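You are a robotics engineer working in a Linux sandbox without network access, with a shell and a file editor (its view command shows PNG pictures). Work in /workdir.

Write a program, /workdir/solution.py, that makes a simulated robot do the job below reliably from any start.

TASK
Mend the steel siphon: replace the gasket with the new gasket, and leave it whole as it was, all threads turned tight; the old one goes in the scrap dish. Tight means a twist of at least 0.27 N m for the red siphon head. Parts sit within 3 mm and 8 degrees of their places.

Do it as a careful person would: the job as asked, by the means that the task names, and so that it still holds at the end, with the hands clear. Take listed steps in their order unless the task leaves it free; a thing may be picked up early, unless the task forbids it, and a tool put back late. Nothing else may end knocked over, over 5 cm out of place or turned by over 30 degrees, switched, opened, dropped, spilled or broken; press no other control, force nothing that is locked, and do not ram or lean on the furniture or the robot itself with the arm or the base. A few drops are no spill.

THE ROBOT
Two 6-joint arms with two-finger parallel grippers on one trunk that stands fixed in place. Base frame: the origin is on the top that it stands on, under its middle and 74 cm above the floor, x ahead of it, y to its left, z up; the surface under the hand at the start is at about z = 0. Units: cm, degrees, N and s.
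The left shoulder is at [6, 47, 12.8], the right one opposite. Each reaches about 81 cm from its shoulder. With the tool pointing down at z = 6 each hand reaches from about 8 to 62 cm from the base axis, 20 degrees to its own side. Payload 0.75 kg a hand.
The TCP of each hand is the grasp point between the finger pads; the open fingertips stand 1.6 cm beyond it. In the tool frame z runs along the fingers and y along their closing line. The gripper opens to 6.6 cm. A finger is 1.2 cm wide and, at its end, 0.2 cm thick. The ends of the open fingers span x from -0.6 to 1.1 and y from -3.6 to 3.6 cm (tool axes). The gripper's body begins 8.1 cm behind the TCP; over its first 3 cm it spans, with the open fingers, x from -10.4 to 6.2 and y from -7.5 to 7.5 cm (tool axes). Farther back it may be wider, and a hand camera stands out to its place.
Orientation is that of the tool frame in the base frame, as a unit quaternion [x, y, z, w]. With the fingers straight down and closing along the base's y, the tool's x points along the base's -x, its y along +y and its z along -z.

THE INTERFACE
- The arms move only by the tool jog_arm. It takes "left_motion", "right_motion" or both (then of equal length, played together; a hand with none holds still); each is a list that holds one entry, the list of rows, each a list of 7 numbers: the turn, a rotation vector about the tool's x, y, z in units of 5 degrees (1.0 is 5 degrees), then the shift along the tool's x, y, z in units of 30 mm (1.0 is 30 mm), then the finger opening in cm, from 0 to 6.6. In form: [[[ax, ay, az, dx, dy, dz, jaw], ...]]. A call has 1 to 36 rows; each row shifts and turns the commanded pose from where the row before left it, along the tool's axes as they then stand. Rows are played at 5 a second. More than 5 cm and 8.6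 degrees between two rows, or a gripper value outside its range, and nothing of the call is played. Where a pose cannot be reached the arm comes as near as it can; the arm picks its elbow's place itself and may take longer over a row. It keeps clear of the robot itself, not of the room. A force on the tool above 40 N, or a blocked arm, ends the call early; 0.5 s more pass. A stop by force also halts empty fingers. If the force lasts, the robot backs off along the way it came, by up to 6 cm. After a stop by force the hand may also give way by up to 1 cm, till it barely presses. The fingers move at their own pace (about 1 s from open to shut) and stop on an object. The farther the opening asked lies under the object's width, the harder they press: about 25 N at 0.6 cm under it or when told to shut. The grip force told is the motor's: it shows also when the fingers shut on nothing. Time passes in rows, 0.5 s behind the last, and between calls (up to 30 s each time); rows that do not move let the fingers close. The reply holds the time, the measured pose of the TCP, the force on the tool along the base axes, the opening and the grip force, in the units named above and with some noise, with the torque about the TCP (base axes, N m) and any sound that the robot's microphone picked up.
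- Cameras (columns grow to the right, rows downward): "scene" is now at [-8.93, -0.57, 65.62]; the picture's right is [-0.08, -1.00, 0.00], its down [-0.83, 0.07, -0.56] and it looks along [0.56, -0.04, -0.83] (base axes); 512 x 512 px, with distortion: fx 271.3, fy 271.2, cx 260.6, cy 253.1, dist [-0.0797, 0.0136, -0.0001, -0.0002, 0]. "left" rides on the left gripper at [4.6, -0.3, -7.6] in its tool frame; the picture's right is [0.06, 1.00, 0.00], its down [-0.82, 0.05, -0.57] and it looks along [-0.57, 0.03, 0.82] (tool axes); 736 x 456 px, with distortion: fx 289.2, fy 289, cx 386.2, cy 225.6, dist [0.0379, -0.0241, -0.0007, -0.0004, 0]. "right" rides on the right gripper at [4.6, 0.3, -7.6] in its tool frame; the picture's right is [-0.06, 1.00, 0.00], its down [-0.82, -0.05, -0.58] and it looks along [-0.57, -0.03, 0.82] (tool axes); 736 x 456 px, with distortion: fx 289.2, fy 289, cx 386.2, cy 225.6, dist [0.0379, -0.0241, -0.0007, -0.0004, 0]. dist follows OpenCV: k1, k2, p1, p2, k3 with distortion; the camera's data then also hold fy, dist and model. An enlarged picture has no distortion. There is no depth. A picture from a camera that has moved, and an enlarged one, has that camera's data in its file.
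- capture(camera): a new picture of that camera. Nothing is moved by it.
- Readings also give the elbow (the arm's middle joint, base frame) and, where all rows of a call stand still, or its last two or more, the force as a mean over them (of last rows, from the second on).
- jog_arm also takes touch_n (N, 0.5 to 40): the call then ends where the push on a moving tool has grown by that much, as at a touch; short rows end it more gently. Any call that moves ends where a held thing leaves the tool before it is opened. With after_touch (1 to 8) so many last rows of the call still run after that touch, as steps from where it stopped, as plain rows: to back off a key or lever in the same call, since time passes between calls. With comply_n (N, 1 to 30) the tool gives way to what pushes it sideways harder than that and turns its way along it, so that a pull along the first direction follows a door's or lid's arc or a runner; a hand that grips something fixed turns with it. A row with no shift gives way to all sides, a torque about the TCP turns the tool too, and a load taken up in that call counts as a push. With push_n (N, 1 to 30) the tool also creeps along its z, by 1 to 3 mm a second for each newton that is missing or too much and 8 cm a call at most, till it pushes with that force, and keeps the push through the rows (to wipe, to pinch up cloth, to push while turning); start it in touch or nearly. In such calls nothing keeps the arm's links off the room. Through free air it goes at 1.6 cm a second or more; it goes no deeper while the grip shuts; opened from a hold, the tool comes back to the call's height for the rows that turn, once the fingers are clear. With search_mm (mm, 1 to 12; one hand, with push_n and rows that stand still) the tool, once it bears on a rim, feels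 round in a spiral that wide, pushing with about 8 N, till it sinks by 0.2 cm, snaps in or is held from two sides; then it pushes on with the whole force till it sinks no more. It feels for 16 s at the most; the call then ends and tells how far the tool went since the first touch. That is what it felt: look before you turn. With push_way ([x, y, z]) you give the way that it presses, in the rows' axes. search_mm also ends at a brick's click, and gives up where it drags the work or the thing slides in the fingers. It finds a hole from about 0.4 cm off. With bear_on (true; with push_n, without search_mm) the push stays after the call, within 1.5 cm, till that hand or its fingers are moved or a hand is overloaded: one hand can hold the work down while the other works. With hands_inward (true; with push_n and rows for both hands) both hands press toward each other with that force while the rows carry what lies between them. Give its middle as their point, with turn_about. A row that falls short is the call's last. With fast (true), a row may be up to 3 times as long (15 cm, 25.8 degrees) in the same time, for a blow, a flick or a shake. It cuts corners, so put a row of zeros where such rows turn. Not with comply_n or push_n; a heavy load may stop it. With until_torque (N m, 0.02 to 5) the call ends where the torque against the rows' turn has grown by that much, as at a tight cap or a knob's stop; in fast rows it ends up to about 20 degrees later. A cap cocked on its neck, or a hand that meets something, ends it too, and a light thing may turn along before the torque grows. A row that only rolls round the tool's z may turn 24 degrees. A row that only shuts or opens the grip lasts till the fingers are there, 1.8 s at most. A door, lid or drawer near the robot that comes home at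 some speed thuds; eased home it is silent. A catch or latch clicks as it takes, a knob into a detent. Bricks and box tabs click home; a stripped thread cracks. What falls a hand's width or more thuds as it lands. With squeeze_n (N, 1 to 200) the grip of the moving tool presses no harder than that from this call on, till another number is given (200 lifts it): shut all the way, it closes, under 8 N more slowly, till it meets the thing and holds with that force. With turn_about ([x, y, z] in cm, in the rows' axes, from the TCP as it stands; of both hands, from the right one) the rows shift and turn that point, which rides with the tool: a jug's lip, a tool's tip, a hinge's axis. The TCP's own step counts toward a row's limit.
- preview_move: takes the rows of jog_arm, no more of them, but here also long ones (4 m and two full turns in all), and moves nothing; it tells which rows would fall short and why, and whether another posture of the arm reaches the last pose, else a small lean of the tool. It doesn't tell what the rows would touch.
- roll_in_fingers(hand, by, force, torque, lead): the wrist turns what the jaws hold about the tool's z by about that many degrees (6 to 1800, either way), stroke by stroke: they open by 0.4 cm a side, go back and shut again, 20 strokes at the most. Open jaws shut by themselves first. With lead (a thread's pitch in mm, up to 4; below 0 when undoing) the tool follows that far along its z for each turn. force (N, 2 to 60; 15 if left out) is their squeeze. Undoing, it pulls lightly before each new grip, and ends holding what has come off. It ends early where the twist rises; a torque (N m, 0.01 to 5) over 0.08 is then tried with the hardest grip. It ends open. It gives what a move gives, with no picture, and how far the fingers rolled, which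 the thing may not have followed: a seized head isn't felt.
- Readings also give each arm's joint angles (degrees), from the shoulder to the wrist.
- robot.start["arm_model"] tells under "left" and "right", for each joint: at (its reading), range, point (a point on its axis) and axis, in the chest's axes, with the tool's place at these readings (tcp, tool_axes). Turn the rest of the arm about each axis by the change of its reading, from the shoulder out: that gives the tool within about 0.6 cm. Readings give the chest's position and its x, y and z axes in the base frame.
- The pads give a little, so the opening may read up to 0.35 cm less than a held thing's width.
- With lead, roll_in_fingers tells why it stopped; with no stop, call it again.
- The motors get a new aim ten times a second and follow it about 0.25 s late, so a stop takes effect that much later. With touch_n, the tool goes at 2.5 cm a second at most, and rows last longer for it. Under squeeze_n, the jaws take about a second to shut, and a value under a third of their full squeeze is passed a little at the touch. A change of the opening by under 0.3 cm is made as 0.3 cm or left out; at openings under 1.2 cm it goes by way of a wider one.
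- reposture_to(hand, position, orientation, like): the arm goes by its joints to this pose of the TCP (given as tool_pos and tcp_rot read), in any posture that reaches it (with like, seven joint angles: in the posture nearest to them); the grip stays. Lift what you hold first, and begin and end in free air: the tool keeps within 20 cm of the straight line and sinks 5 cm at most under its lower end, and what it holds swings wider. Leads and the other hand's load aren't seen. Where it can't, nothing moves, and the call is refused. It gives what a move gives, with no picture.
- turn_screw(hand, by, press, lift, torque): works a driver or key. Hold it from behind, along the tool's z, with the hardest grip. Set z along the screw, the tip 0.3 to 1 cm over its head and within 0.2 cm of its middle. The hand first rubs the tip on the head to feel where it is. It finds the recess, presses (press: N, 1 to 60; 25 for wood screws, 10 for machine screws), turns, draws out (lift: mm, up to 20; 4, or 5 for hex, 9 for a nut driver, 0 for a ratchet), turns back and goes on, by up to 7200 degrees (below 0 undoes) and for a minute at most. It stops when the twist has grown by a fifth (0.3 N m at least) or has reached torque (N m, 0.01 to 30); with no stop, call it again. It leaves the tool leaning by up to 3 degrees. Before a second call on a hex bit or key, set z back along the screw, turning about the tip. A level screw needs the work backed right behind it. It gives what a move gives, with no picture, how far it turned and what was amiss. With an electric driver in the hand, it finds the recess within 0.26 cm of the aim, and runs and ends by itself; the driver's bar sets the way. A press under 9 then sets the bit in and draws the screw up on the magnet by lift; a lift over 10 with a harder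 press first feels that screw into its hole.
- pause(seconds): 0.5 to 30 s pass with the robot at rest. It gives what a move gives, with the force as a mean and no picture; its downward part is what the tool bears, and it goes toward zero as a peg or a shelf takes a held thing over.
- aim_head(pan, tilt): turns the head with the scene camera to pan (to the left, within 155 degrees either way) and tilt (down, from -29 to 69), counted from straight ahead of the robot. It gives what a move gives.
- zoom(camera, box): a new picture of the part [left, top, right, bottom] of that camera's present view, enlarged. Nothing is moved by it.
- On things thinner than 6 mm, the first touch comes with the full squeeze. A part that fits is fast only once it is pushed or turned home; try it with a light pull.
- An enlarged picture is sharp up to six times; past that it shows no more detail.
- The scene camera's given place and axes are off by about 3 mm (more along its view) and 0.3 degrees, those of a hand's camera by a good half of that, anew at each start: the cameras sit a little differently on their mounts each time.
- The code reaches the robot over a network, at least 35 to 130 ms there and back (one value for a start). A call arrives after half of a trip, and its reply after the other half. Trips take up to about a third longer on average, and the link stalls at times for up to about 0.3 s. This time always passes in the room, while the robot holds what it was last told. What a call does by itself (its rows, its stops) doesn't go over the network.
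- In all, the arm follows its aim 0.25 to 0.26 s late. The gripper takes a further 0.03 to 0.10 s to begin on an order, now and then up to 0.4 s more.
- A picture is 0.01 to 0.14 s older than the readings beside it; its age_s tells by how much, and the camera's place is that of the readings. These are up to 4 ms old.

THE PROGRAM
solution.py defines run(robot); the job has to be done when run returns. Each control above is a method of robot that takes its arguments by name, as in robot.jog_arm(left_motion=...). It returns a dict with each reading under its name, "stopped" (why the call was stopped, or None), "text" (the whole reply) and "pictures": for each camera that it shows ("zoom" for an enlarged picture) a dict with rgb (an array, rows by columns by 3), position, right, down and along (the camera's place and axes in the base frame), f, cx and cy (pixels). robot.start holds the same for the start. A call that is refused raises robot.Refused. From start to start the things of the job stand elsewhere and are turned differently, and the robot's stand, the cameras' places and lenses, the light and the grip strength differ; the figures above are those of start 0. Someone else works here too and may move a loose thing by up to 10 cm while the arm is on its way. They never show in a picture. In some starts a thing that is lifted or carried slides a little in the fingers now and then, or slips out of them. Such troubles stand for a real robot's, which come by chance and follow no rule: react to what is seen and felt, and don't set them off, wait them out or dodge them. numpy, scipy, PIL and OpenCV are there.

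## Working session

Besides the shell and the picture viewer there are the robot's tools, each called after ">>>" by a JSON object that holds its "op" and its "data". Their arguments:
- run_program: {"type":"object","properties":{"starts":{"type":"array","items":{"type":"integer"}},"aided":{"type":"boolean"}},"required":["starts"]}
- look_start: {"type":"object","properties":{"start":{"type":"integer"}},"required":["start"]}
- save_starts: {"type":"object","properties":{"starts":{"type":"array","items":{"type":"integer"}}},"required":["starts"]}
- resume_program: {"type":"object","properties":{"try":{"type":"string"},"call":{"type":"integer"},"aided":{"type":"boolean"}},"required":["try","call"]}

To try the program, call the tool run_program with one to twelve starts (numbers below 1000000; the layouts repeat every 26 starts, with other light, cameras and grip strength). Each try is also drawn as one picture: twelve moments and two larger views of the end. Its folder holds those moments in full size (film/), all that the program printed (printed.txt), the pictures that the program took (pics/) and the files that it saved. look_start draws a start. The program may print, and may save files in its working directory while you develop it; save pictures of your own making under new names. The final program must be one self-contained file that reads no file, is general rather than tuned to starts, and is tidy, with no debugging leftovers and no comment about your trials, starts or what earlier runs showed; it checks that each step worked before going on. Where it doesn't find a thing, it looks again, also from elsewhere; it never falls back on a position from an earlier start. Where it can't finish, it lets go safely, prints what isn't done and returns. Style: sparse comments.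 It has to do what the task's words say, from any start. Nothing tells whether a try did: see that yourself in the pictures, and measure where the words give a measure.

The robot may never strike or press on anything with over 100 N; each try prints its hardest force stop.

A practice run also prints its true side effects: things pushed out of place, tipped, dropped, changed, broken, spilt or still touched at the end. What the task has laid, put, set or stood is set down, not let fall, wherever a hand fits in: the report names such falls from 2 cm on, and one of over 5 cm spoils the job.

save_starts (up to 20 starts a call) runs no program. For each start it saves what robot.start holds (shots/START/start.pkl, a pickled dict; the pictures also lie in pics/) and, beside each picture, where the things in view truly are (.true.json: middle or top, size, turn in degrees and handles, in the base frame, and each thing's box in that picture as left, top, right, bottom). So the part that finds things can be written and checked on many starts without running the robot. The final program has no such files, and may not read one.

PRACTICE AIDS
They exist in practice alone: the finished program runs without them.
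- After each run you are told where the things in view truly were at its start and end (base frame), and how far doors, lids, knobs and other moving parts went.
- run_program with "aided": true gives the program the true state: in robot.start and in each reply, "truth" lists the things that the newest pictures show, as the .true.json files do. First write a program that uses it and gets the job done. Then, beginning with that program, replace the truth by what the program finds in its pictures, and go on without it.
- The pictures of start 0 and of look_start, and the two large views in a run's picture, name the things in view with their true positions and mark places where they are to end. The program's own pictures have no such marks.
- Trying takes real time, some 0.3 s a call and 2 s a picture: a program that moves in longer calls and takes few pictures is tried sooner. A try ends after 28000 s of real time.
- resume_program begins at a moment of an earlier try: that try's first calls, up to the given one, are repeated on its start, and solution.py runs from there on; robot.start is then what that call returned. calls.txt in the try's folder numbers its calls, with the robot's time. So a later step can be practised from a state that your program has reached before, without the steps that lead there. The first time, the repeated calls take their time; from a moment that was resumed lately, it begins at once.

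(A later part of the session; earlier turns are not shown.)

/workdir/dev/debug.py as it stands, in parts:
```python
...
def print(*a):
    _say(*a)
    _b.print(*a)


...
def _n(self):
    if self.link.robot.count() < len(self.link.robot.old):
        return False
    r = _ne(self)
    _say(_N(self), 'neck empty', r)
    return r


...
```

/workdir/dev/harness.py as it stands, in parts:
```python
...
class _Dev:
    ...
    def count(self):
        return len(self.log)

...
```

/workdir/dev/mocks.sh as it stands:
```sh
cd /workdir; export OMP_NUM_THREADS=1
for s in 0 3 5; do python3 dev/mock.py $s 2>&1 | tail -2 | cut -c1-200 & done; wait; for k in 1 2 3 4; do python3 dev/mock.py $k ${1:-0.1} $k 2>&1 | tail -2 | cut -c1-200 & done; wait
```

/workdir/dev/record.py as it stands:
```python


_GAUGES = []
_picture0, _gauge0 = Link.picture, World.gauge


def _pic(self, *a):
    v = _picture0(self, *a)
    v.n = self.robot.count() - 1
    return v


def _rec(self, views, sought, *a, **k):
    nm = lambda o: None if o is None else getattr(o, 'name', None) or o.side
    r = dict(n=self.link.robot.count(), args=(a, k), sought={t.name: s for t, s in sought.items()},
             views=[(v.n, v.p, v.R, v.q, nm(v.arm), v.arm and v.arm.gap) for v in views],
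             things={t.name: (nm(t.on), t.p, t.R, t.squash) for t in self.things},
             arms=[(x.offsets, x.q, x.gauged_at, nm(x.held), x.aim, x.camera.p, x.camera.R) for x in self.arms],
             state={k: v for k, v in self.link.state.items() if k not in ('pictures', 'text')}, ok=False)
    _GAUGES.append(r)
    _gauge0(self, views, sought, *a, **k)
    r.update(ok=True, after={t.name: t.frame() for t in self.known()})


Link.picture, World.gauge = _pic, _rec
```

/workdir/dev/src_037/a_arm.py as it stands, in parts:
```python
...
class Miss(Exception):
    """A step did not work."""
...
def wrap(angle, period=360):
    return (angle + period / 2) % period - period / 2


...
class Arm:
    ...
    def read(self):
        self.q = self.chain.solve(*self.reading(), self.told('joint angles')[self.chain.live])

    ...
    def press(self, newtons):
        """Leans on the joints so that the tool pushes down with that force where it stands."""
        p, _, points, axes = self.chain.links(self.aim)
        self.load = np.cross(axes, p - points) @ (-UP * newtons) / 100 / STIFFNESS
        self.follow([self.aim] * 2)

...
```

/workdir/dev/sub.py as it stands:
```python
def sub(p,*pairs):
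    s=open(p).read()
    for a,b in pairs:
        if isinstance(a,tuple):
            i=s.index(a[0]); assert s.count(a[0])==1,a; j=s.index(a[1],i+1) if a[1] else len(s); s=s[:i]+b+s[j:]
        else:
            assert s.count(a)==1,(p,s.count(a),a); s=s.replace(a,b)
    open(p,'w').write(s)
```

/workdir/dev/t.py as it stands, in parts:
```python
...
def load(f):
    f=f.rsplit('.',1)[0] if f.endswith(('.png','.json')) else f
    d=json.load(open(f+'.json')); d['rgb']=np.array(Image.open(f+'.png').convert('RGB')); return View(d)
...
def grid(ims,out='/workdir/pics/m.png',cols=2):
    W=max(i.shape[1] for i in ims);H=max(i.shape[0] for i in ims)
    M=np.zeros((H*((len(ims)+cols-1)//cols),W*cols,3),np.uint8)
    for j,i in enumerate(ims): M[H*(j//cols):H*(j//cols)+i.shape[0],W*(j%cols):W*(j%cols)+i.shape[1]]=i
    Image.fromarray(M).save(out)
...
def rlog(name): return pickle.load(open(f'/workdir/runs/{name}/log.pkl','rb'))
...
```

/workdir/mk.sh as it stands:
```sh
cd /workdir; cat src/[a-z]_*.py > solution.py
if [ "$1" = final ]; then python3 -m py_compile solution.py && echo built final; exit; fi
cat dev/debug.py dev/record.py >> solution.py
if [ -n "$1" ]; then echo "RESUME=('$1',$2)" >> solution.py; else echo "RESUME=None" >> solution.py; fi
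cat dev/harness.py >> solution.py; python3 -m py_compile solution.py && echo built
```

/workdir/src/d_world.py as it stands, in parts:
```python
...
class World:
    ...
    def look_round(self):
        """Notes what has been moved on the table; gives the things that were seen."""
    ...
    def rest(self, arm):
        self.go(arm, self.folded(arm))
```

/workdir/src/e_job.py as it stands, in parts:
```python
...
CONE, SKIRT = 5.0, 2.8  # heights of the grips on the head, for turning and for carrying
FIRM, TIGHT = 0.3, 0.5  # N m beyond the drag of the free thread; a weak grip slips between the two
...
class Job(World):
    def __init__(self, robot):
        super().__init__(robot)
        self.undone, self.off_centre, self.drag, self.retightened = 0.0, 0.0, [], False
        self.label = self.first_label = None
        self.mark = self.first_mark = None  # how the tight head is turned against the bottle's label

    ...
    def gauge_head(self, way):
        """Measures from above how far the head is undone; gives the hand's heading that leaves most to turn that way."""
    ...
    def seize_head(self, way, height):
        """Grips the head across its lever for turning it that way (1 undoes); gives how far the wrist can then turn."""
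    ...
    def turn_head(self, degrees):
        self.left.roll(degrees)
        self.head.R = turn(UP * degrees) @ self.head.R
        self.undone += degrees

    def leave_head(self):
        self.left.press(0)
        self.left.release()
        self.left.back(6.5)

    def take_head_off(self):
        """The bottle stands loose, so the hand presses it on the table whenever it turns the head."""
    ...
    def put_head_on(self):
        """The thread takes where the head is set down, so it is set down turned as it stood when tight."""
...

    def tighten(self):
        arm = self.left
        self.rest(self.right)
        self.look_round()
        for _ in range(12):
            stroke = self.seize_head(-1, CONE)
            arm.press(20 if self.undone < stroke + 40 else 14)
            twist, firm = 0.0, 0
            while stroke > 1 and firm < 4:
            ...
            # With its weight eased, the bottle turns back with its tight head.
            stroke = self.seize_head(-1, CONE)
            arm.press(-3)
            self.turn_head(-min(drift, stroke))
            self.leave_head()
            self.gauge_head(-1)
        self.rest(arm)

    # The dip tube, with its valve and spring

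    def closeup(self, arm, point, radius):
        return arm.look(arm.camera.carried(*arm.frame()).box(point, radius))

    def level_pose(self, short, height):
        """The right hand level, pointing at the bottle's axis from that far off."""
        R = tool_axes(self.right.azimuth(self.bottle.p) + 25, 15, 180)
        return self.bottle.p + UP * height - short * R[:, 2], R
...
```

```bash
cd /workdir; export OMP_NUM_THREADS=1; cat > dev/drift.py <<'EOF'
import re,sys,glob
w=lambda a:(a+180)%360-180
for pre in sys.argv[1:]:
    out=[]
    for d in sorted(glob.glob(f'/workdir/runs/{pre}_*')):
        try: t=open(d+'/debug.txt').read()
        except OSError: continue
        if 'STEP putting the head on' not in t: continue
        a,b=t.split('STEP putting the head on',1)
        la,lb=([float(x) for x in re.findall(r'label (-?\d+)',s)] for s in (a,b))
        if lb: out.append(f"{d.split('start')[1]}:{w(la[-1]-la[0]):.0f}/{w(lb[0]-la[-1]):.0f}/{w(lb[-1]-la[0]):.0f}")
    print(pre,' '.join(out))
EOF
python3 dev/drift.py 030 031 032 034 036 037 039; grep -l "turned" runs/*/report.txt 2>/dev/null | head; ls runs/039_start94 | grep -v jpg
```

```text
030 10:1/1/0 11:13/10/20 13:10/10/20 14:1/2/2 16:7/0/8 18:0/2/0 2:2/1/0 20:2/27/28 21:1/9/3 3:1/4/3 5:1/23/21 9:15/3/17
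031 14:3/2/4 20:1/3/1 22:6/7/14 24:1/1/1 25:0/-1/-2 26:0/3/1 27:6/-14/-16 28:6/1/7 29:11/2/11 31:4/0/-2 5:-1/1/-3
032 30:9/-4/4 32:11/0/9 33:7/0/4 34:1/4/4 35:7/0/3 36:5/2/6 37:2/-1/0 38:0/2/-1 39:33/4/1 40:3/-1/1 41:0/1/-2 42:2/0/0
034 32:5/0/4 39:8/-5/-2 43:0/3/-4 44:1/1/-1 45:1/1/0 46:0/1/-1 47:6/5/6 48:1/1/-2 49:1/6/6 50:-1/3/-2 51:-1/0/1 52:2/1/2
036 51:-1/5/3 55:10/6/14 58:0/4/0 65:7/23/3 66:2/-1/0 67:5/-2/3 68:1/0/1 69:2/2/3 70:1/1/-1 71:13/3/2 73:0/1/-1
037 65:8/2/5 72:4/4/8 74:2/-3/-3 75:1/5/4 76:6/4/5 77:4/0/2 78:0/10/9 79:-1/2/0 80:2/0/0 81:1/1/1 83:1/2/-2
039 82:1/2/0 84:4/2/5 85:0/4/1 86:1/3/1 87:0/0/1 88:5/2/0 89:2/14/15 90:0/-1/-4 91:0/0/-1 92:1/-2/-4 93:8/2/6 94:0/-19/-20
calls.txt
debug.txt
film
film.png
gauges.pkl
log.pkl
pics
printed.txt
solution.py
```

```bash
cd /workdir; export OMP_NUM_THREADS=1; sed -n '/STEP taking the old/,/STEP putting the head/p' runs/039_start94/debug.txt | cut -c1-230; sed -n '/STEP taking the old/,/STEP putting the dip/p' runs/039_start89/debug.txt | cut -c1-230
```

```text
213 STEP taking the old gasket out 313 10:24:59
215 neck empty False
215 plan left [25.44  9.85 20.02] [62. 12. 80.  0. 88.  2.] tilt 0 0.1s
220 gauge 0.86 bottle[.05 -.04 0 0 0 0] left[.03 .29 .33 .14 .31 -.01] old[.01 0 .03 0 0 0]
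226 gauge 0.69 bottle[.01 -.05 0 0 0 0] left[0 -.03 -.02 .02 -.03 0] old[.01 .01 -.02 0 0 0]
g[3.28 z20.04] g[3.28 z20.04] 231 shut old gasket 3.28 16.1 err [-.29 -.20 .02] [-.29 -.20 .02]
w[3 0.03] w[-0 0.04] w[-2 0.12] w[1 0.13] w[-6 0.22] w[-2 0.26] w[-2 0.33] w[-3 0.52] w[-2 1.10] 254 plan left [13.25  1.25  2.22] [ 81.  29.  89.   0.  62. -54.] tilt 0 0.1s
254 plan right [13.17  1.5   2.35] [ 82.  34.  80.  -0.  66. -98.] tilt 0 0.4s
263 gauge 0.78 bottle[.12 -.03 0 0 0 0] left[-.05 -.03 -.09 -.24 -.27 0] old[-.17 .04 .31 -2.64 -1.07 0]
276 STEP fitting the new gasket 402 10:29:23
277 plan left [10.42 16.91  2.35] [ 82.   4. 128.  -0.  48. -83.] tilt 0 0.4s
283 gauge 0.78 bottle[0 0 0 0 0 0] new[.02 -.15 0 0 0 0] left[.01 -.03 -.18 .15 .10 -.54]
288 gauge 0.85 bottle[0 0 0 0 0 0] new[.03 .03 0 0 0 0] left[0 .07 .06 .04 -.08 -.04]
g[3.07 z2.32] 293 shut new gasket 3.07 15.4 err [.03 -.04 .01] [0 .06 -.03]
294 plan left [25.77 10.12 21.82] [62. 12. 77.  0. 92. 77.] tilt 0 0.1s
303 gauge 0.78 bottle[.09 .06 0 0 0 0] left[-.27 -.21 .05 .06 .55 .16] new[-.28 0 .02 .35 -2.85 0]
310 gauge 0.83 bottle[.10 -.01 0 0 0 0] left[0 0 .02 .03 -.02 -.12] new[.05 0 -.05 .15 1.65 0]
w[4 0.54] 319 plan left [25.81  9.8  20.2 ] [62. 12. 79.  0. 89.  2.] tilt 0 0.1s
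323 gauge 0.84 bottle[.04 .04 0 0 0 0] left[-.02 .05 0 -.16 -.36 .36] new[0 0 .23 1.15 1.30 0]
339 gauge 0.91 bottle[0 .01 0 0 0 0] left[0 .08 .07 -.03 -.04 .03] new[-.01 0 -.06 -.32 .06 0]
339 STEP putting the dip tube back 482 10:32:43
344 neck empty False
351 gauge 0.64 bottle[-.30 .14 0 0 0 0] right[-.08 .02 .01 .03 .08 -.18] dip[-.08 0 .09 0 -.05 .07] new[0 0 .04 0 0 0]
358 gauge 0.65 bottle[.03 .06 0 0 0 0] right[-.06 .04 .03 .13 -.03 -.03] dip[-.04 0 .04 0 -.08 .02] new[0 0 -.01 0 0 0]
372 gauge 0.78 bottle[.09 .07 0 0 0 0] right[.02 .13 .01 -.15 .35 .01] dip[.01 .02 .01 0 0 0]
372 STEP putting the head on 520 10:34:19
217 STEP taking the old gasket out 329 10:25:18
219 neck empty False
219 plan left [30.84  9.35 20.06] [57. 18. 70. -0. 91. -3.] tilt 0 0.1s
228 gauge 0.78 bottle[.16 .18 0 0 0 0] left[-.04 -.12 -.11 -.81 -.37 1.00] old[.01 0 .03 0 0 0]
233 gauge 0.68 bottle[-.03 -.01 0 0 0 0] left[0 .07 .06 .01 -.10 -.01] old[0 .01 .02 0 0 0]
g[3.14 z20.12] g[3.07 z20.12] 240 shut old gasket 3.07 15.9 err [.09 -.09 .01] [.08 -.09 .01]
w[1 0.05] w[-1 0.17] w[-0 0.47] w[-3 0.99] 253 plan left [15.12  2.56  2.21] [78. 27. 92. -0. 61.  3.] tilt 0 0.1s
253 plan right [15.09  3.32  2.35] [80. 38. 73.  0. 69.  5.] tilt 0 0.3s
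260 gauge* 0.78 bottle[-.14 -.09 0 0 0 0] left[-.02 -.29 -.18 .46 .17 -.21] old[-.10 0 .05 -.64 5.95 0]
270 STEP fitting the new gasket 404 10:28:36
271 plan left [14.24 21.34  2.35] [ 72.  -1. 135.  -0.  47.  -3.] tilt 0 0.4s
276 gauge 0.8 bottle[.25 -.27 0 0 0 0] new[.19 .25 0 0 0 0] left[.14 -.43 .52 -.27 -.26 -.11]
281 gaugeFAIL 0.0 bottle[-.01 -.02 0 0 0 0] new[0 0 0 0 0 0] left[.01 .03 .02 .04 .16 -.14]
While fitting the new gasket: the new gasket did not show as expected.
290 STEP fitting the new gasket 438 10:29:51
291 plan left [14.86 26.71  2.35] [ 66. -10. 144.   0.  45.   6.] tilt 0 0.4s
298 gauge 0.85 bottle[.10 -.05 0 0 0 0] new[.37 .77 0 0 0 0] left[.15 -.23 .06 -.67 .31 .03]
301 gauge 0.84 bottle[-.01 -.02 0 0 0 0] new[.01 .02 0 0 0 0] left[0 .05 .07 -.16 -.02 .08]
g[3.00 z2.27] 303 shut new gasket 3.0 15.2 err [.05 0 .02] [.01 .06 -.08]
304 plan left [31.27  9.32 21.77] [56. 19. 66.  0. 95. 41.] tilt 0 0.1s
313 gauge 0.84 bottle[-.22 .31 0 0 0 0] left[-.10 .45 -.26 .42 -.20 .80] new[-.12 .02 0 -.83 -.84 0]
320 gauge 0.83 bottle[.07 .06 0 0 0 0] left[.03 .07 .02 -.02 -.07 .01] new[.06 .02 -.08 -.50 1.64 0]
w[-0 0.59] 328 plan left [31.01  9.47 20.2 ] [56. 18. 70. -0. 92. -4.] tilt 0 0.1s
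334 gauge 0.82 bottle[-.16 .12 0 0 0 0] left[-.02 0 -.01 .02 -.05 .06] new[-.02 .01 .28 1.46 .39 0]
347 gauge 0.78 bottle[.01 -.11 0 0 0 0] left[-.01 .10 .06 -.06 -.04 -.06] new[-.02 .02 -.12 -1.89 -.13 0]
347 STEP putting the dip tube back 512 10:33:03
```

```bash
cd /workdir; export OMP_NUM_THREADS=1; cp -r src dev/src_039; python3 - <<'EOF'
import sys; sys.path.insert(0,'dev')
from sub import sub
sub('src/e_job.py',
('''self.undone, self.off_centre, self.drag, self.retightened = 0.0, 0.0, [], False''','''self.undone, self.off_centre, self.drag = 0.0, 0.0, []'''),
(('''    def tighten(self):''','''    # The dip tube, with'''),'''    def screw_home(self):
        """Turns the head stroke by stroke until the twist has risen well beyond the drag of the free thread."""
        arm = self.left
        for _ in range(12):
            stroke = self.seize_head(-1, CONE)
            arm.press(20 if self.undone < stroke + 40 else 14)
            twist, firm = 0.0, 0
            while stroke > 1 and firm < 4:
                degrees = min(stroke, 4 if twist > 0.12 else np.clip(self.undone - 35, 6, 65))
                self.turn_head(-degrees)
                stroke -= degrees
                if self.undone > 60 or not self.drag:
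                    self.drag.append(arm.twist())
                twist = arm.twist() - np.median(self.drag)
                firm += 4 if twist > TIGHT else twist > FIRM
            self.leave_head()
            if firm >= 4:
                break
        else:
            raise Miss('the head did not come tight')
        self.gauge_head(-1)

    def turn_bottle(self, degrees):
        """With its weight eased, the bottle turns along with its tight head."""
        way = 1 if degrees > 0 else -1
        stroke = self.seize_head(way, CONE)
        self.left.press(-3)
        self.turn_head(way * min(abs(degrees), stroke))
        self.leave_head()

    def tighten(self):
        self.rest(self.right)
        self.look_round()
        self.screw_home()
        if self.undone > 100:
            self.take_head_off()
            self.put_head_on()
            raise Miss('the head jammed on its thread and was put on anew')
        drift = wrap(self.label - self.first_label)
        if abs(drift) > 18:
            self.turn_bottle(-drift)
        if abs(drift) > 18 or self.undone > 5:
            self.screw_home()
        self.rest(self.left)

'''))
EOF
./mk.sh; bash dev/mocks.sh 0.1 | grep -v "^The gasket" | cut -c1-100; tail -22 runs/039_start94/debug.txt | cut -c1-170
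```

```text
built
clock 662 jogs 359 [None, None]
clock 647 jogs 359 [None, None]
clock 658 jogs 361 [None, None]
clock 767 jogs 426 [None, None]
clock 890 jogs 487 [None, None]
clock 751 jogs 407 [None, None]
Not done: finding the parts, taking the head off, lifting the dip tube out, taking the old gasket ou
clock 266 jogs 180 [None, None]
label -200 undone 1030 462 shut head 4.99 27.7 err [-.03 0 -.06] [-.06 .01 -.07]
965:0.17 900:0.17 848:0.16 473 gauge 1.0 bottle[0 .01 0 0 0 0] left[0 -.01 -.01 -.02 0 0] head[0 0 -.01 0 0 .56]
label -199 undone 847 479 shut head 4.88 25.8 err [.01 0 .03] [-.02 .03 .22]
782:0.18 717:0.17 667:0.19 494 gauge 0.99 bottle[.05 0 0 0 0 0] left[.01 0 0 -.10 -.01 .05] head[0 0 0 0 0 .45]
label -199 undone 667 502 shut head 4.93 28.1 err [-.01 -.03 .09] [-.04 .02 .12]
602:0.14 537:0.14 487:0.16 516 gauge 1.0 bottle[-.02 .01 0 0 0 0] left[0 0 0 .04 .01 -.01] head[0 0 0 0 0 .52]
label -199 undone 487 522 shut head 4.94 27.9 err [-.03 -.01 .03] [-.02 .03 .06]
422:0.15 357:0.17 307:0.16 534 gauge 0.99 bottle[.04 .01 0 0 0 0] left[0 0 0 -.07 .01 0] head[0 0 0 0 0 .46]
label -199 undone 307 542 shut head 4.94 28.3 err [-.02 -.05 .07] [-.03 -.01 .11]
242:0.12 177:0.17 127:0.18 554 gauge 1.0 bottle[-.02 -.02 0 0 0 0] left[0 0 0 .08 -.02 -.01] head[0 0 .01 0 0 .82]
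label -200 undone 129 562 shut head 4.94 27.5 err [-.10 -.07 .07] [-.13 0 .07]
64:0.16 35:0.17 29:0.15 23:0.25 17:0.45 13:0.45 9:0.57 5:0.47 1:0.41 -3:0.60 -7:0.62 585 gauge 1.0 bottle[-.08 .08 0 0 0 0] left[.04 -.06 -.03 .42 .16 -.44] head[0 0 .05 
label -200 undone 4 589 STEP putting the old gasket in the dish 838 10:43:48
591 plan right [13.45  2.01  2.35] [ 81.  35.  78.  -0.  67. -24.] tilt 0 0.3s
592 plan right [13.45  2.01  2.35] [ 81.  35.  78.  -0.  67. -24.] tilt 0 0.3s
597 gauge 0.79 bottle[.10 .05 0 0 0 0] old[.07 .24 0 0 0 0] right[.12 -.35 -.16 .37 .68 -.13]
599 gauge 0.84 bottle[.14 .10 0 0 0 0] old[.01 .07 0 0 0 0] right[.02 -.10 -.06 .05 .10 0]
g[3.08 z2.28] 605 shut old gasket 3.08 16.3 err [.02 -.06 -.16] [-.06 -.03 -.07]
606 plan right [ 14.19 -14.39   2.67] [ 76.   9. 120.   0.  51. -74.] tilt 0 0.1s
614 gauge* 0.78 bottle[-.11 -.05 0 0 0 0] right[-.21 -.15 .10 -.45 .56 -1.05] old[-.02 -.03 .01 1.80 .04 0]
614 gauge 1.0 bottle[-.04 .02 0 0 0 0] scrap[-.03 .02 0 0 0 -.10] right[0 0 0 .10 -.01 .04]
The gasket is replaced, the head is tight and the old gasket is in the dish.
```

```bash
cd /workdir; ./mk.sh 039_start94 586; python3 -c "
exec(open('dev/t.py').read()); st,log=rlog('039_start94'); print([(k,log[k][0]) for k in range(582,591)])"
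```

```text
built
[(582, 'jog_arm'), (583, 'jog_arm'), (584, 'capture'), (585, 'zoom'), (586, 'jog_arm'), (587, 'jog_arm'), (588, 'jog_arm'), (589, 'capture'), (590, 'capture')]
```

>>> {"op": "resume_program", "data": {"try": "039_start94", "call": 586}}

```text
start 94: the program crashed; ended at 831 s after 0 calls; force stops 0; side effects: none; picture: runs/040_start94/film.png
truly, at the start (base frame, cm): new gasket middle [10.7, 16.9, 0.8], turned 90.0 degrees; red siphon head middle [25.6, 9.5, 21.1], turned -90.0 degrees; scrap dish top [14.5, -14.6, 0.4], turned -123.0 degrees; steel siphon bottle middle [25.6, 10.0, 9.3], turned -90.0 degrees; tube stand middle [30.6, 30.0, 3.8], turned -90.0 degrees; leaflet middle [51.7, 40.2, 13.3], turned -90.0 degrees
truly, at the end (base frame, cm): red siphon head middle [25.5, 9.6, 21.1], turned -106.0 degrees; gasket middle [13.6, 1.6, 0.8], turned -178.0 degrees; scrap dish top [14.5, -14.6, 0.4], turned -123.0 degrees; steel siphon bottle middle [25.6, 10.1, 9.3], turned -111.0 degrees; tube stand middle [30.6, 30.0, 3.8], turned -90.0 degrees; scrap dish middle [14.5, -14.6, 1.3], turned -123.0 degrees; leaflet middle [51.7, 40.2, 13.3], turned -90.0 degrees
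Traceback (most recent call last):
  File "solution.py", line 1937, in run
    _run(d)
    ~~~~^^^
  File "solution.py", line 1722, in run
    step()
    ~~~~^^
  File "solution.py", line 1821, in g
    f()
    ~^^
  File "solution.py", line 1594, in take_old_gasket
    self.grasp(arm, old, [self.bottle])
    ~~~~~~~~~~^^^^^^^^^^^^^^^^^^^^^^^^^
  File "solution.py", line 1221, in grasp
    arm.grip(self.opening(thing))
    ~~~~~~~~^^^^^^^^^^^^^^^^^^^^^
  File "solution.py", line 1853, in _gr
    _grip(self, jaw, squeeze)
    ~~~~~^^^^^^^^^^^^^^^^^^^^
  File "solution.py", line 339, in grip
    self.play([self.command] * 2, squeeze_n=squeeze)
    ~~~~~~~~~^^^^^^^^^^^^^^^^^^^^^^^^^^^^^^^^^^^^^^^
  File "solution.py", line 242, in play
    reply = self.link.call('jog_arm', **{f'{self.side}_motion': [rows[k:k + 36]]}, **options)
  File "solution.py", line 118, in call
    reply = getattr(self.robot, control)(**arguments)
  File "solution.py", line 1918, in call
    assert self.old[n][0] == name, (n, self.old[n][0], name)
           ^^^^^^^^^^^^^^^^^^^^^^
AssertionError: (214, 'zoom', 'jog_arm')
```

```bash
cd /workdir; python3 - <<'EOF'
import sys; sys.path.insert(0,'dev')
from sub import sub
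sub('dev/debug.py',('''    if self.link.robot.count() < len(self.link.robot.old):
        return False
''',''))
EOF
./mk.sh 039_start94 586
```

```text
built
```

>>> {"op": "resume_program", "data": {"try": "039_start94", "call": 586}}

```text
start 94: the program ran to its end; ended at 978 s after 97 calls; force stops 0; side effects: none; picture: runs/041_start94/film.png
truly, at the start (base frame, cm): new gasket middle [10.7, 16.9, 0.8], turned 90.0 degrees; red siphon head middle [25.6, 9.5, 21.1], turned -90.0 degrees; scrap dish top [14.5, -14.6, 0.4], turned -123.0 degrees; steel siphon bottle middle [25.6, 10.0, 9.3], turned -90.0 degrees; tube stand middle [30.6, 30.0, 3.8], turned -90.0 degrees; leaflet middle [51.7, 40.2, 13.3], turned -90.0 degrees
truly, at the end (base frame, cm): red siphon head middle [25.7, 9.5, 21.1], turned -92.0 degrees; gasket middle [14.2, -14.7, 1.2], turned -105.0 degrees; scrap dish top [14.6, -14.5, 0.4], turned -123.0 degrees; leaflet middle [51.7, 40.2, 13.3], turned -90.0 degrees; tube stand middle [30.6, 30.0, 3.8], turned -90.0 degrees
---- live from here
The gasket is replaced, the head is tight and the old gasket is in the dish.
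```

```bash
cd /workdir; sed -n '/live from/,/STEP putting the old/p' runs/041_start94/debug.txt | cut -c1-200
```

```text
---- live from here
label -200 undone 4 594 gauge 0.99 bottle[.01 0 0 0 0 0] left[0 -.01 0 -.06 -.06 -.05] head[0 0 .07 0 0 .10]
label -200 undone 4 602 shut head 4.96 27.8 err [.16 .02 .03] [-.09 .03 .05]
604 turn 20 undone 24 M -0.28 err [-.15 -.08 .20] 4.9
612 gauge 1.0 bottle[.01 -.13 0 0 0 0] left[0 0 0 -.09 .01 .05] head[0 0 .04 0 0 -1.51]
label -183 undone 5 620 shut head 4.98 28.2 err [-.04 .04 .03] [-.14 .04 0]
-1:0.35 -5:0.57 -9:0.62 -13:0.76 635 gauge 0.99 bottle[.05 0 0 0 0 0] left[-.01 -.01 0 .13 -.06 -.07] head[0 0 .07 0 0 13.08]
label -185 undone 2 639 STEP putting the old gasket in the dish 914 11:32:19
```

```bash
cd /workdir; export OMP_NUM_THREADS=1; ./mk.sh final; wc -l solution.py; awk 'length>130{print FILENAME": "FNR": "length}' solution.py; grep -n "open(\|pickle\|import \|print(\|imwrite\|truth" solution.py; python3 - <<'EOF'
import ast,re,collections
src=open('solution.py').read(); tree=ast.parse(src)
used=collections.Counter()
for n in ast.walk(tree):
    if isinstance(n,ast.Name) and isinstance(n.ctx,ast.Load): used[n.id]+=1
    if isinstance(n,ast.Attribute) and isinstance(n.ctx,ast.Load): used[n.attr]+=1
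for n in ast.walk(tree):
    names=[]
    if isinstance(n,(ast.FunctionDef,ast.ClassDef)): names=[n.name]
    if isinstance(n,ast.Name) and isinstance(n.ctx,ast.Store): names=[n.id]
    if isinstance(n,ast.Attribute) and isinstance(n.ctx,ast.Store): names=[n.attr]
    if isinstance(n,ast.arg): names=[n.arg]
    for x in names:
        if not used[x] and not x.startswith('_'): print('unused',x,n.lineno)
EOF
grep -n "#" solution.py | cut -c1-160; bash dev/mocks.sh 0.1 | cut -c1-90
```

```text
built final
1731 solution.py
6:from contextlib import suppress
7:from copy import copy
9:import cv2
10:import numpy as np
11:from scipy.spatial import ConvexHull, KDTree
12:from scipy.spatial.transform import Rotation
1725:                print(f'While {name}: {miss}.')
1729:            print('Not done:', ', '.join(name for name, _ in steps[done:]) + '.')
1731:    print('The gasket is replaced, the head is tight and the old gasket is in the dish.')
unused run 1716
18:STIFFNESS = np.array([0.75, 3.5, 3.0, 0.7, 0.65, 0.4])  # N m per degree of each joint
19:MISREADING = np.array([0.6, 0.7, 0.8, 2.0, 2.0, 3.0])  # degrees that each joint's reading may be off
397:# Weights of red, green and blue that make each material bright; at a border the earlier material is sought.
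481:            # A grey gasket looks like its own shadow, but for its dark bore.
779:# A finger in the tool's frame, with its pad at y = 0, and the blocks of the gripper's body.
788:RIM, SEAT, FLANGE, HEAD_TIGHT, HEAD_LOOSE = 18.5, 17.8, 19.4, 17.27, 18.17  # heights on the bottle
789:LABEL = 100  # degrees of the bottle's girth
791:PITCH, THREAD = 0.3, 1080  # cm a turn, and degrees from tight to free
844:LOOSE, STEADY = 1.0, 0.3  # how far a thing on the table may be from where it was seen
847:LEVEL_WRIST = (-80, -35)  # forearm roll and wrist bend for a level hand with its camera on top
1123:            # Rows cannot take the wrist through its straight posture.
1146:PINCH = np.array([0.33, 0, 1.3])  # the place on the pads that takes a gasket's flange
1147:CONE, SKIRT = 5.0, 2.8  # heights of the grips on the head, for turning and for carrying
1148:FIRM, TIGHT = 0.3, 0.5  # N m beyond the drag of the free thread; a weak grip slips between the two
1158:NARROW, SOFT = 5.2, 18  # the opening (cm) and the squeeze (N) for a gasket
1166:        self.mark = self.first_mark = None  # how the tight head is turned against the bottle's label
1189:    # Taking and setting down
1199:            # Only one way round lets the wrist set the head on the bottle as it stood.
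1340:    # The thread
1397:                    # An off-centre grip rocks the bottle; it shows in how far half a turn pushes the hand aside.
1437:            self.rest(arm)  # makes way for the right hand, whose camera watches the fit
1443:            # An awkward grasp is taken anew at a freer place.
1514:    # The dip tube, with its valve and spring
1588:    # The gaskets
1597:                # The gasket is worked out with a pull that stays under the bottle's weight.
1685:    # Trouble
The gasket is replaced, the head is tight and the old gasket is in the dish.
clock 662 jogs 359 [None, None]
The gasket is replaced, the head is tight and the old gasket is in the dish.
clock 647 jogs 359 [None, None]
The gasket is replaced, the head is tight and the old gasket is in the dish.
clock 658 jogs 361 [None, None]
The gasket is replaced, the head is tight and the old gasket is in the dish.
clock 751 jogs 407 [None, None]
The gasket is replaced, the head is tight and the old gasket is in the dish.
clock 767 jogs 426 [None, None]
The gasket is replaced, the head is tight and the old gasket is in the dish.
clock 890 jogs 487 [None, None]
Not done: finding the parts, taking the head off, lifting the dip tube out, taking the old
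clock 266 jogs 180 [None, None]
```

>>> {"op": "run_program", "data": {"starts": [95,96,97,98,99,100,101,102,103,104,105,106]}}

```text
start 95: the program ran to its end; ended at 922 s after 658 calls; force stops 0; side effects: none; picture: runs/042_start95/film.png
truly, at the start (base frame, cm): new gasket middle [16.7, 20.1, 0.8], turned 47.0 degrees; red siphon head middle [20.6, 9.5, 21.1], turned -90.0 degrees; scrap dish top [21.8, -13.0, 0.4], turned -67.0 degrees; steel siphon bottle middle [20.6, 10.0, 9.3], turned -90.0 degrees; leaflet middle [44.0, 34.6, 13.3], turned -94.0 degrees; tube stand middle [25.6, 30.0, 3.8], turned -90.0 degrees
truly, at the end (base frame, cm): red siphon head middle [20.7, 9.7, 21.1], turned -88.0 degrees; gasket middle [21.7, -13.0, 1.2], turned -165.0 degrees; scrap dish top [21.8, -12.9, 0.4], turned -67.0 degrees; leaflet middle [44.0, 34.6, 13.3], turned -94.0 degrees; tube stand middle [25.6, 30.0, 3.8], turned -90.0 degrees
The gasket is replaced, the head is tight and the old gasket is in the dish.

start 96: the program ran to its end; ended at 1000 s after 722 calls; force stops 0; side effects: none; picture: runs/042_start96/film.png
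truly, at the start (base frame, cm): new gasket middle [7.5, 27.5, 0.8], turned 150.0 degrees; red siphon head middle [20.6, -0.5, 21.1], turned -90.0 degrees; scrap dish top [23.1, -21.0, 0.4], turned -54.0 degrees; steel siphon bottle middle [20.6, 0.0, 9.3], turned -90.0 degrees; tube stand middle [25.6, 20.0, 3.8], turned -90.0 degrees; leaflet middle [41.8, 30.2, 13.3], turned -89.0 degrees; scrap dish middle [23.1, -21.0, 1.3], turned -54.0 degrees
truly, at the end (base frame, cm): red siphon head middle [20.6, 0.0, 21.1], turned -93.0 degrees; gasket middle [23.3, -21.0, 1.2], turned -147.0 degrees; scrap dish top [23.2, -20.9, 0.4], turned -54.0 degrees; leaflet middle [41.8, 30.2, 13.3], turned -89.0 degrees; tube stand middle [25.6, 20.0, 3.8], turned -90.0 degrees; scrap dish middle [23.2, -20.9, 1.3], turned -54.0 degrees
The gasket is replaced, the head is tight and the old gasket is in the dish.

start 97: the program ran to its end; ended at 1092 s after 752 calls; force stops 0; side effects: none; picture: runs/042_start97/film.png
truly, at the start (base frame, cm): new gasket middle [21.7, 18.1, 0.8], turned -74.0 degrees; red siphon head middle [30.6, 4.5, 21.1], turned -90.0 degrees; scrap dish top [15.9, -10.8, 0.4], turned -81.0 degrees; steel siphon bottle middle [30.6, 5.0, 9.3], turned -90.0 degrees; tube stand middle [35.6, 25.0, 3.8], turned -90.0 degrees; scrap dish middle [15.9, -10.8, 1.3], turned -81.0 degrees
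truly, at the end (base frame, cm): red siphon head middle [30.7, 4.7, 21.1], turned -98.0 degrees; gasket middle [15.8, -10.9, 1.2], turned 76.0 degrees; scrap dish top [15.9, -10.8, 0.4], turned -81.0 degrees; leaflet middle [59.2, 43.4, 13.3], turned -92.0 degrees; tube stand middle [35.6, 25.0, 3.8], turned -90.0 degrees
While putting the head on: the head did not show as expected.
The gasket is replaced, the head is tight and the old gasket is in the dish.

start 98: the program ran to its end; ended at 915 s after 626 calls; force stops 0; side effects: none; picture: runs/042_start98/film.png
truly, at the start (base frame, cm): new gasket middle [6.9, 22.4, 0.8], turned 87.0 degrees; red siphon head middle [20.6, 9.5, 21.1], turned -90.0 degrees; scrap dish top [21.2, -6.5, 0.4], turned -103.0 degrees; leaflet middle [45.3, 37.8, 13.3], turned -101.0 degrees; tube stand middle [25.6, 30.0, 3.8], turned -90.0 degrees; steel siphon bottle middle [20.6, 10.0, 9.3], turned -90.0 degrees
truly, at the end (base frame, cm): red siphon head middle [20.4, 10.4, 21.1], turned -94.0 degrees; gasket middle [21.4, -6.3, 1.2], turned 1.0 degrees; scrap dish top [21.2, -6.5, 0.4], turned -103.0 degrees; leaflet middle [45.3, 37.8, 13.3], turned -101.0 degrees; tube stand middle [25.6, 30.0, 3.8], turned -90.0 degrees
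The gasket is replaced, the head is tight and the old gasket is in the dish.

start 99: the program ran to its end; ended at 883 s after 633 calls; force stops 0; side effects: none; picture: runs/042_start99/film.png
truly, at the start (base frame, cm): new gasket middle [20.4, 39.0, 0.8], turned -141.0 degrees; red siphon head middle [25.6, 4.5, 21.1], turned -90.0 degrees; scrap dish top [31.8, -18.0, 0.4], turned -72.0 degrees; tube stand middle [30.6, 25.0, 3.8], turned -90.0 degrees; leaflet middle [54.6, 40.4, 13.3], turned -92.0 degrees; steel siphon bottle middle [25.6, 5.0, 9.3], turned -90.0 degrees; scrap dish middle [31.8, -18.0, 1.3], turned -72.0 degrees
truly, at the end (base frame, cm): red siphon head middle [25.7, 5.4, 21.1], turned -90.0 degrees; gasket middle [31.9, -18.0, 1.2], turned 130.0 degrees; scrap dish top [31.8, -18.0, 0.4], turned -72.0 degrees; leaflet middle [54.6, 40.4, 13.3], turned -92.0 degrees; tube stand middle [30.6, 25.0, 3.8], turned -90.0 degrees; scrap dish middle [31.8, -18.0, 1.3], turned -72.0 degrees
The gasket is replaced, the head is tight and the old gasket is in the dish.

start 100: the program ran to its end; ended at 1058 s after 714 calls; force stops 0; side effects: none; picture: runs/042_start100/film.png
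truly, at the start (base frame, cm): new gasket middle [25.1, 16.3, 0.8], turned 109.0 degrees; red siphon head middle [25.6, 4.5, 21.1], turned -90.0 degrees; scrap dish top [23.4, -13.5, 0.4], turned -52.0 degrees; tube stand middle [30.6, 25.0, 3.8], turned -90.0 degrees; steel siphon bottle middle [25.6, 5.0, 9.3], turned -90.0 degrees; leaflet middle [50.5, 45.3, 13.3], turned -95.0 degrees
truly, at the end (base frame, cm): red siphon head middle [25.7, 4.4, 21.1], turned -109.0 degrees; gasket middle [23.4, -13.5, 1.2], turned -115.0 degrees; scrap dish top [23.4, -13.4, 0.4], turned -52.0 degrees; leaflet middle [50.5, 45.3, 13.3], turned -95.0 degrees; tube stand middle [30.6, 25.0, 3.8], turned -90.0 degrees
The gasket is replaced, the head is tight and the old gasket is in the dish.

start 101: the program ran to its end; ended at 968 s after 669 calls; force stops 0; side effects: none; picture: runs/042_start101/film.png
truly, at the start (base frame, cm): new gasket middle [-0.1, 28.3, 0.8], turned 123.0 degrees; red siphon head middle [20.6, 9.5, 21.1], turned -90.0 degrees; scrap dish top [22.0, -7.9, 0.4], turned -107.0 degrees; leaflet middle [45.9, 39.2, 13.3], turned -82.0 degrees; tube stand middle [25.6, 30.0, 3.8], turned -90.0 degrees; steel siphon bottle middle [20.6, 10.0, 9.3], turned -90.0 degrees
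truly, at the end (base frame, cm): red siphon head middle [20.2, 9.6, 21.1], turned -86.0 degrees; gasket middle [22.0, -7.5, 1.2], turned -13.0 degrees; scrap dish top [22.0, -7.9, 0.4], turned -107.0 degrees; leaflet middle [45.9, 39.2, 13.3], turned -82.0 degrees; tube stand middle [25.6, 30.0, 3.8], turned -90.0 degrees
The gasket is replaced, the head is tight and the old gasket is in the dish.

start 102: the program ran to its end; ended at 500 s after 289 calls; force stops 0; side effects: soda head is still touched; picture: runs/042_start102/film.png
truly, at the start (base frame, cm): new gasket middle [14.5, 28.5, 0.8], turned 126.0 degrees; red siphon head middle [20.6, 9.5, 21.1], turned -90.0 degrees; scrap dish top [25.5, -19.9, 0.4], turned -86.0 degrees; steel siphon bottle middle [20.6, 10.0, 9.3], turned -90.0 degrees; tube stand middle [25.6, 30.0, 3.8], turned -90.0 degrees; leaflet middle [45.0, 38.0, 13.3], turned -99.0 degrees; scrap dish middle [25.5, -19.9, 1.3], turned -86.0 degrees
truly, at the end (base frame, cm): new gasket middle [14.5, 28.5, 0.8], turned 126.0 degrees; red siphon head middle [8.0, -15.2, 26.5], turned -92.0 degrees; scrap dish top [25.5, -19.9, 0.4], turned -86.0 degrees; scrap dish middle [25.5, -19.9, 1.3], turned -86.0 degrees; steel siphon bottle middle [20.6, 10.0, 9.3], turned -90.0 degrees
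While taking the head off: the head did not show as expected.
While taking the head off: the head did not show as expected.
While taking the head off: the head did not show as expected.
While taking the head off: the head did not show as expected.
While taking the head off: the head did not show as expected.
While taking the head off: the head did not show as expected.
Not done: taking the head off, lifting the dip tube out, taking the old gasket out, fitting the new gasket, putting the dip tube back, putting the head on, tightening the head, putting the old gasket in the dish.

start 103: the program ran to its end; ended at 940 s after 631 calls; force stops 0; side effects: none; picture: runs/042_start103/film.png
truly, at the start (base frame, cm): new gasket middle [7.8, 17.0, 0.8], turned -41.0 degrees; red siphon head middle [20.6, 9.5, 21.1], turned -90.0 degrees; scrap dish top [12.0, -19.0, 0.4], turned -104.0 degrees; leaflet middle [46.5, 34.9, 13.3], turned -98.0 degrees; tube stand middle [25.6, 30.0, 3.8], turned -90.0 degrees; steel siphon bottle middle [20.6, 10.0, 9.3], turned -90.0 degrees
truly, at the end (base frame, cm): red siphon head middle [20.4, 9.5, 21.1], turned -92.0 degrees; gasket middle [12.0, -19.4, 1.2], turned 30.0 degrees; scrap dish top [12.0, -19.0, 0.4], turned -104.0 degrees; leaflet middle [46.5, 34.9, 13.3], turned -98.0 degrees; tube stand middle [25.6, 30.0, 3.8], turned -90.0 degrees
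The gasket is replaced, the head is tight and the old gasket is in the dish.

start 104: the program ran to its end; ended at 994 s after 675 calls; force stops 0; side effects: none; picture: runs/042_start104/film.png
truly, at the start (base frame, cm): new gasket middle [18.1, 18.8, 0.8], turned 129.0 degrees; red siphon head middle [25.6, 4.5, 21.1], turned -90.0 degrees; scrap dish top [19.2, -22.6, 0.4], turned -63.0 degrees; steel siphon bottle middle [25.6, 5.0, 9.3], turned -90.0 degrees; tube stand middle [30.6, 25.0, 3.8], turned -90.0 degrees; scrap dish middle [19.2, -22.6, 1.3], turned -63.0 degrees
truly, at the end (base frame, cm): red siphon head middle [25.4, 4.3, 21.1], turned -89.0 degrees; gasket middle [19.7, -23.0, 1.2], turned 180.0 degrees; scrap dish top [19.3, -22.4, 0.4], turned -63.0 degrees; leaflet middle [52.9, 38.8, 13.3], turned -93.0 degrees; tube stand middle [30.6, 25.0, 3.8], turned -90.0 degrees; scrap dish middle [19.3, -22.4, 1.3], turned -63.0 degrees
The gasket is replaced, the head is tight and the old gasket is in the dish.

start 105: the program ran to its end; ended at 899 s after 633 calls; force stops 0; side effects: none; picture: runs/042_start105/film.png
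truly, at the start (base frame, cm): new gasket middle [6.2, 17.7, 0.8], turned 121.0 degrees; red siphon head middle [25.6, 4.5, 21.1], turned -90.0 degrees; scrap dish top [14.2, -13.2, 0.4], turned -84.0 degrees; steel siphon bottle middle [25.6, 5.0, 9.3], turned -90.0 degrees; tube stand middle [30.6, 25.0, 3.8], turned -90.0 degrees; leaflet middle [50.8, 39.6, 13.3], turned -83.0 degrees
truly, at the end (base frame, cm): red siphon head middle [26.0, 5.1, 21.1], turned -82.0 degrees; gasket middle [14.4, -13.2, 1.2], turned 71.0 degrees; scrap dish top [14.2, -13.1, 0.4], turned -84.0 degrees; leaflet middle [50.8, 39.6, 13.3], turned -83.0 degrees; tube stand middle [30.6, 25.0, 3.8], turned -90.0 degrees
The gasket is replaced, the head is tight and the old gasket is in the dish.

start 106: the program ran to its end; ended at 881 s after 650 calls; force stops 0; side effects: none; picture: runs/042_start106/film.png
truly, at the start (base frame, cm): new gasket middle [17.9, 27.2, 0.8], turned 113.0 degrees; red siphon head middle [30.6, 9.5, 21.1], turned -90.0 degrees; scrap dish top [13.0, -9.7, 0.4], turned -92.0 degrees; steel siphon bottle middle [30.6, 10.0, 9.3], turned -90.0 degrees; tube stand middle [35.6, 30.0, 3.8], turned -90.0 degrees; leaflet middle [55.7, 42.3, 13.3], turned -84.0 degrees
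truly, at the end (base frame, cm): red siphon head middle [30.6, 9.5, 21.1], turned -96.0 degrees; gasket middle [13.1, -9.8, 1.2], turned -165.0 degrees; scrap dish top [13.0, -9.7, 0.4], turned -92.0 degrees; leaflet middle [55.7, 42.3, 13.3], turned -84.0 degrees; tube stand middle [35.6, 30.0, 3.8], turned -90.0 degrees
The gasket is replaced, the head is tight and the old gasket is in the dish.
```

```bash
cd /workdir; cp solution.py dev/final_042.py; cp -r src dev/src_042; ls runs/042_start102/pics | grep png | tail -42 | tr '\n' ' '; grep -n "" runs/042_start102/calls.txt | sed -n '160,200p' | awk '{printf "%s %s %s; ", $1,$2,$4}'
```

```text
102_zoom.png 126_left.png 127_zoom.png 147_left.png 148_zoom.png 170_left.png 171_zoom.png 188_left.png 189_zoom.png 202_zoom.png 205_scene.png 213_left.png 214_zoom.png 220_scene.png 221_scene.png 226_left.png 227_zoom.png 233_scene.png 234_scene.png 242_left.png 243_zoom.png 249_scene.png 250_scene.png 255_left.png 256_zoom.png 262_scene.png 263_scene.png 269_left.png 270_zoom.png 276_scene.png 277_scene.png 281_left.png 282_zoom.png 288_scene.png 295_left.png 296_zoom.png 302_scene.png 309_left.png 310_zoom.png 316_scene.png 322_left.png 323_zoom.png 160:160 238.5 capture; 161:161 238.9 zoom; 162:162 240.7 jog_arm; 163:163 242.6 jog_arm; 164:164 243.4 jog_arm; 165:165 244.2 jog_arm; 166:166 245.1 jog_arm; 167:167 245.9 jog_arm; 168:168 247.7 jog_arm; 169:169 248.5 jog_arm; 170:170 249.5 jog_arm; 171:171 251.2 jog_arm; 172:172 252.8 jog_arm; 173:173 252.9 zoom; 174:174 256.1 jog_arm; 175:175 256.3 capture; 176:176 258.0 jog_arm; 177:177 259.9 jog_arm; 178:178 263.3 jog_arm; 179:179 264.1 jog_arm; 180:180 264.9 jog_arm; 181:181 265.8 jog_arm; 182:182 266.6 jog_arm; 183:183 266.7 capture; 184:184 266.9 zoom; 185:185 280.3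 jog_arm; 186:186 281.1 reposture_to; 187:187 282.0 jog_arm; 188:188 282.8 reposture_to; 189:189 282.9 capture; 190:190 284.2 capture; 191:191 286.2 jog_arm; 192:192 288.4 jog_arm; 193:193 291.9 jog_arm; 194:194 292.7 jog_arm; 195:195 292.8 capture; 196:196 293.0 zoom; 197:197 302.9 jog_arm; 198:198 303.7 reposture_to; 199:199 304.6 jog_arm; 200:200 305.4 reposture_to; 
```

View /workdir/runs/042_start102/film.png

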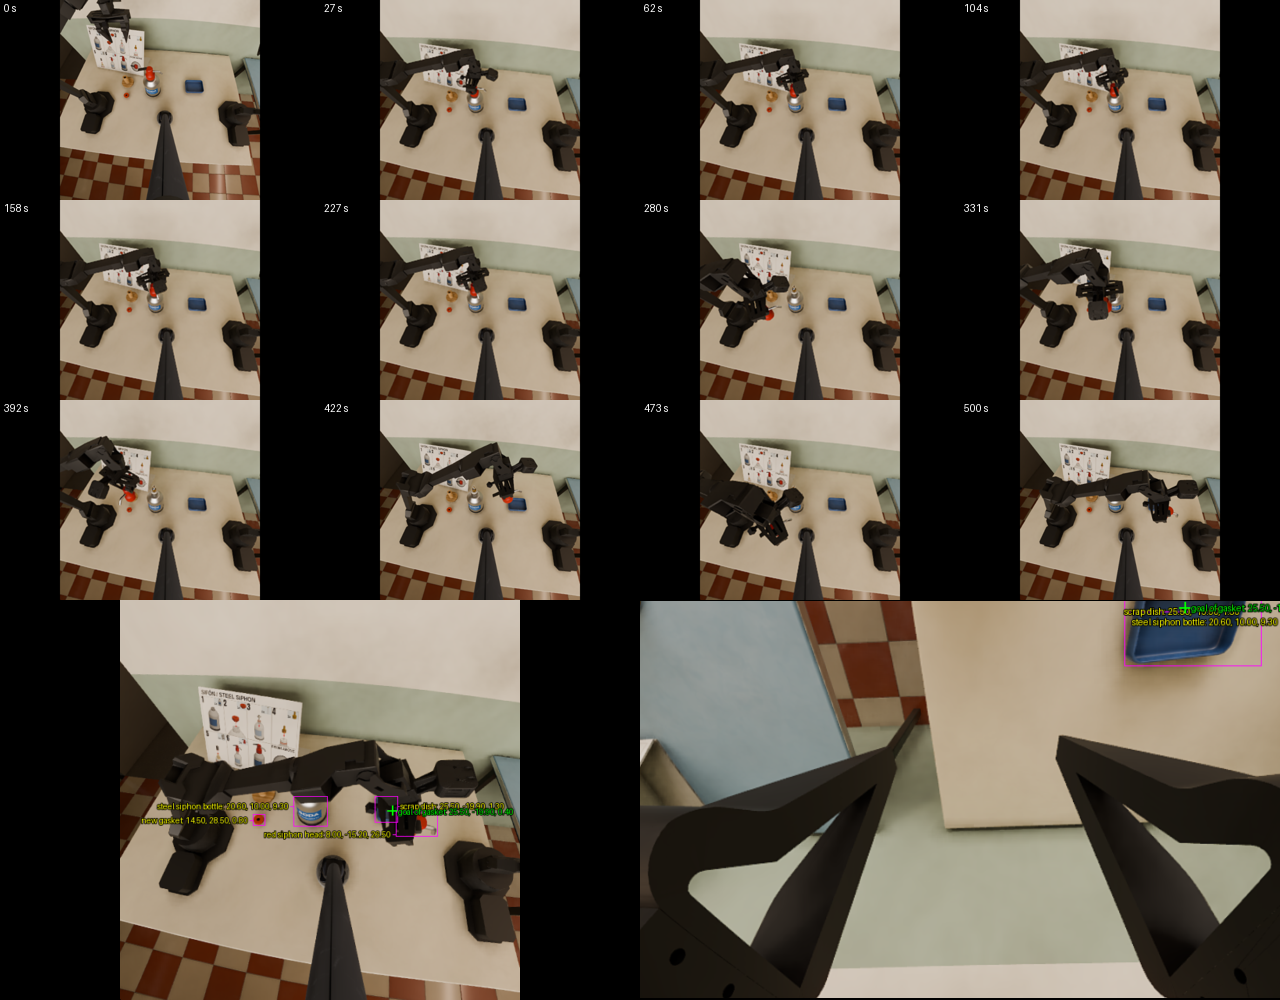

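```bash
cd /workdir; export OMP_NUM_THREADS=1; python3 - <<'EOF'
exec(open('dev/t.py').read())
d='runs/042_start102/pics/'
ims=[load(d+n).rgb for n in ('188_left','213_left','226_left','322_left')]
ims+=[cv2.resize(load(d+n).rgb,(456,456)) for n in ('214_zoom','227_zoom')]
grid([cv2.resize(i,None,fx=.85,fy=.85) for i in ims],cols=2)
EOF
cat runs/042_start102/pics/213_left.json | head -c 600
```

```text
{"position": [0.92, 21.65, 15.88], "right": [0.8779, 0.4772, 0.041], "down": [0.3609, -0.7153, 0.5984], "along": [0.3148, -0.5106, -0.8001], "f": 289.2, "cx": 386.2, "cy": 225.6, "fy": 289.0, "dist": [0.0379, -0.0241, -0.0007, -0.0004, 0], "model": "radial", "age_s": 0.041}
```

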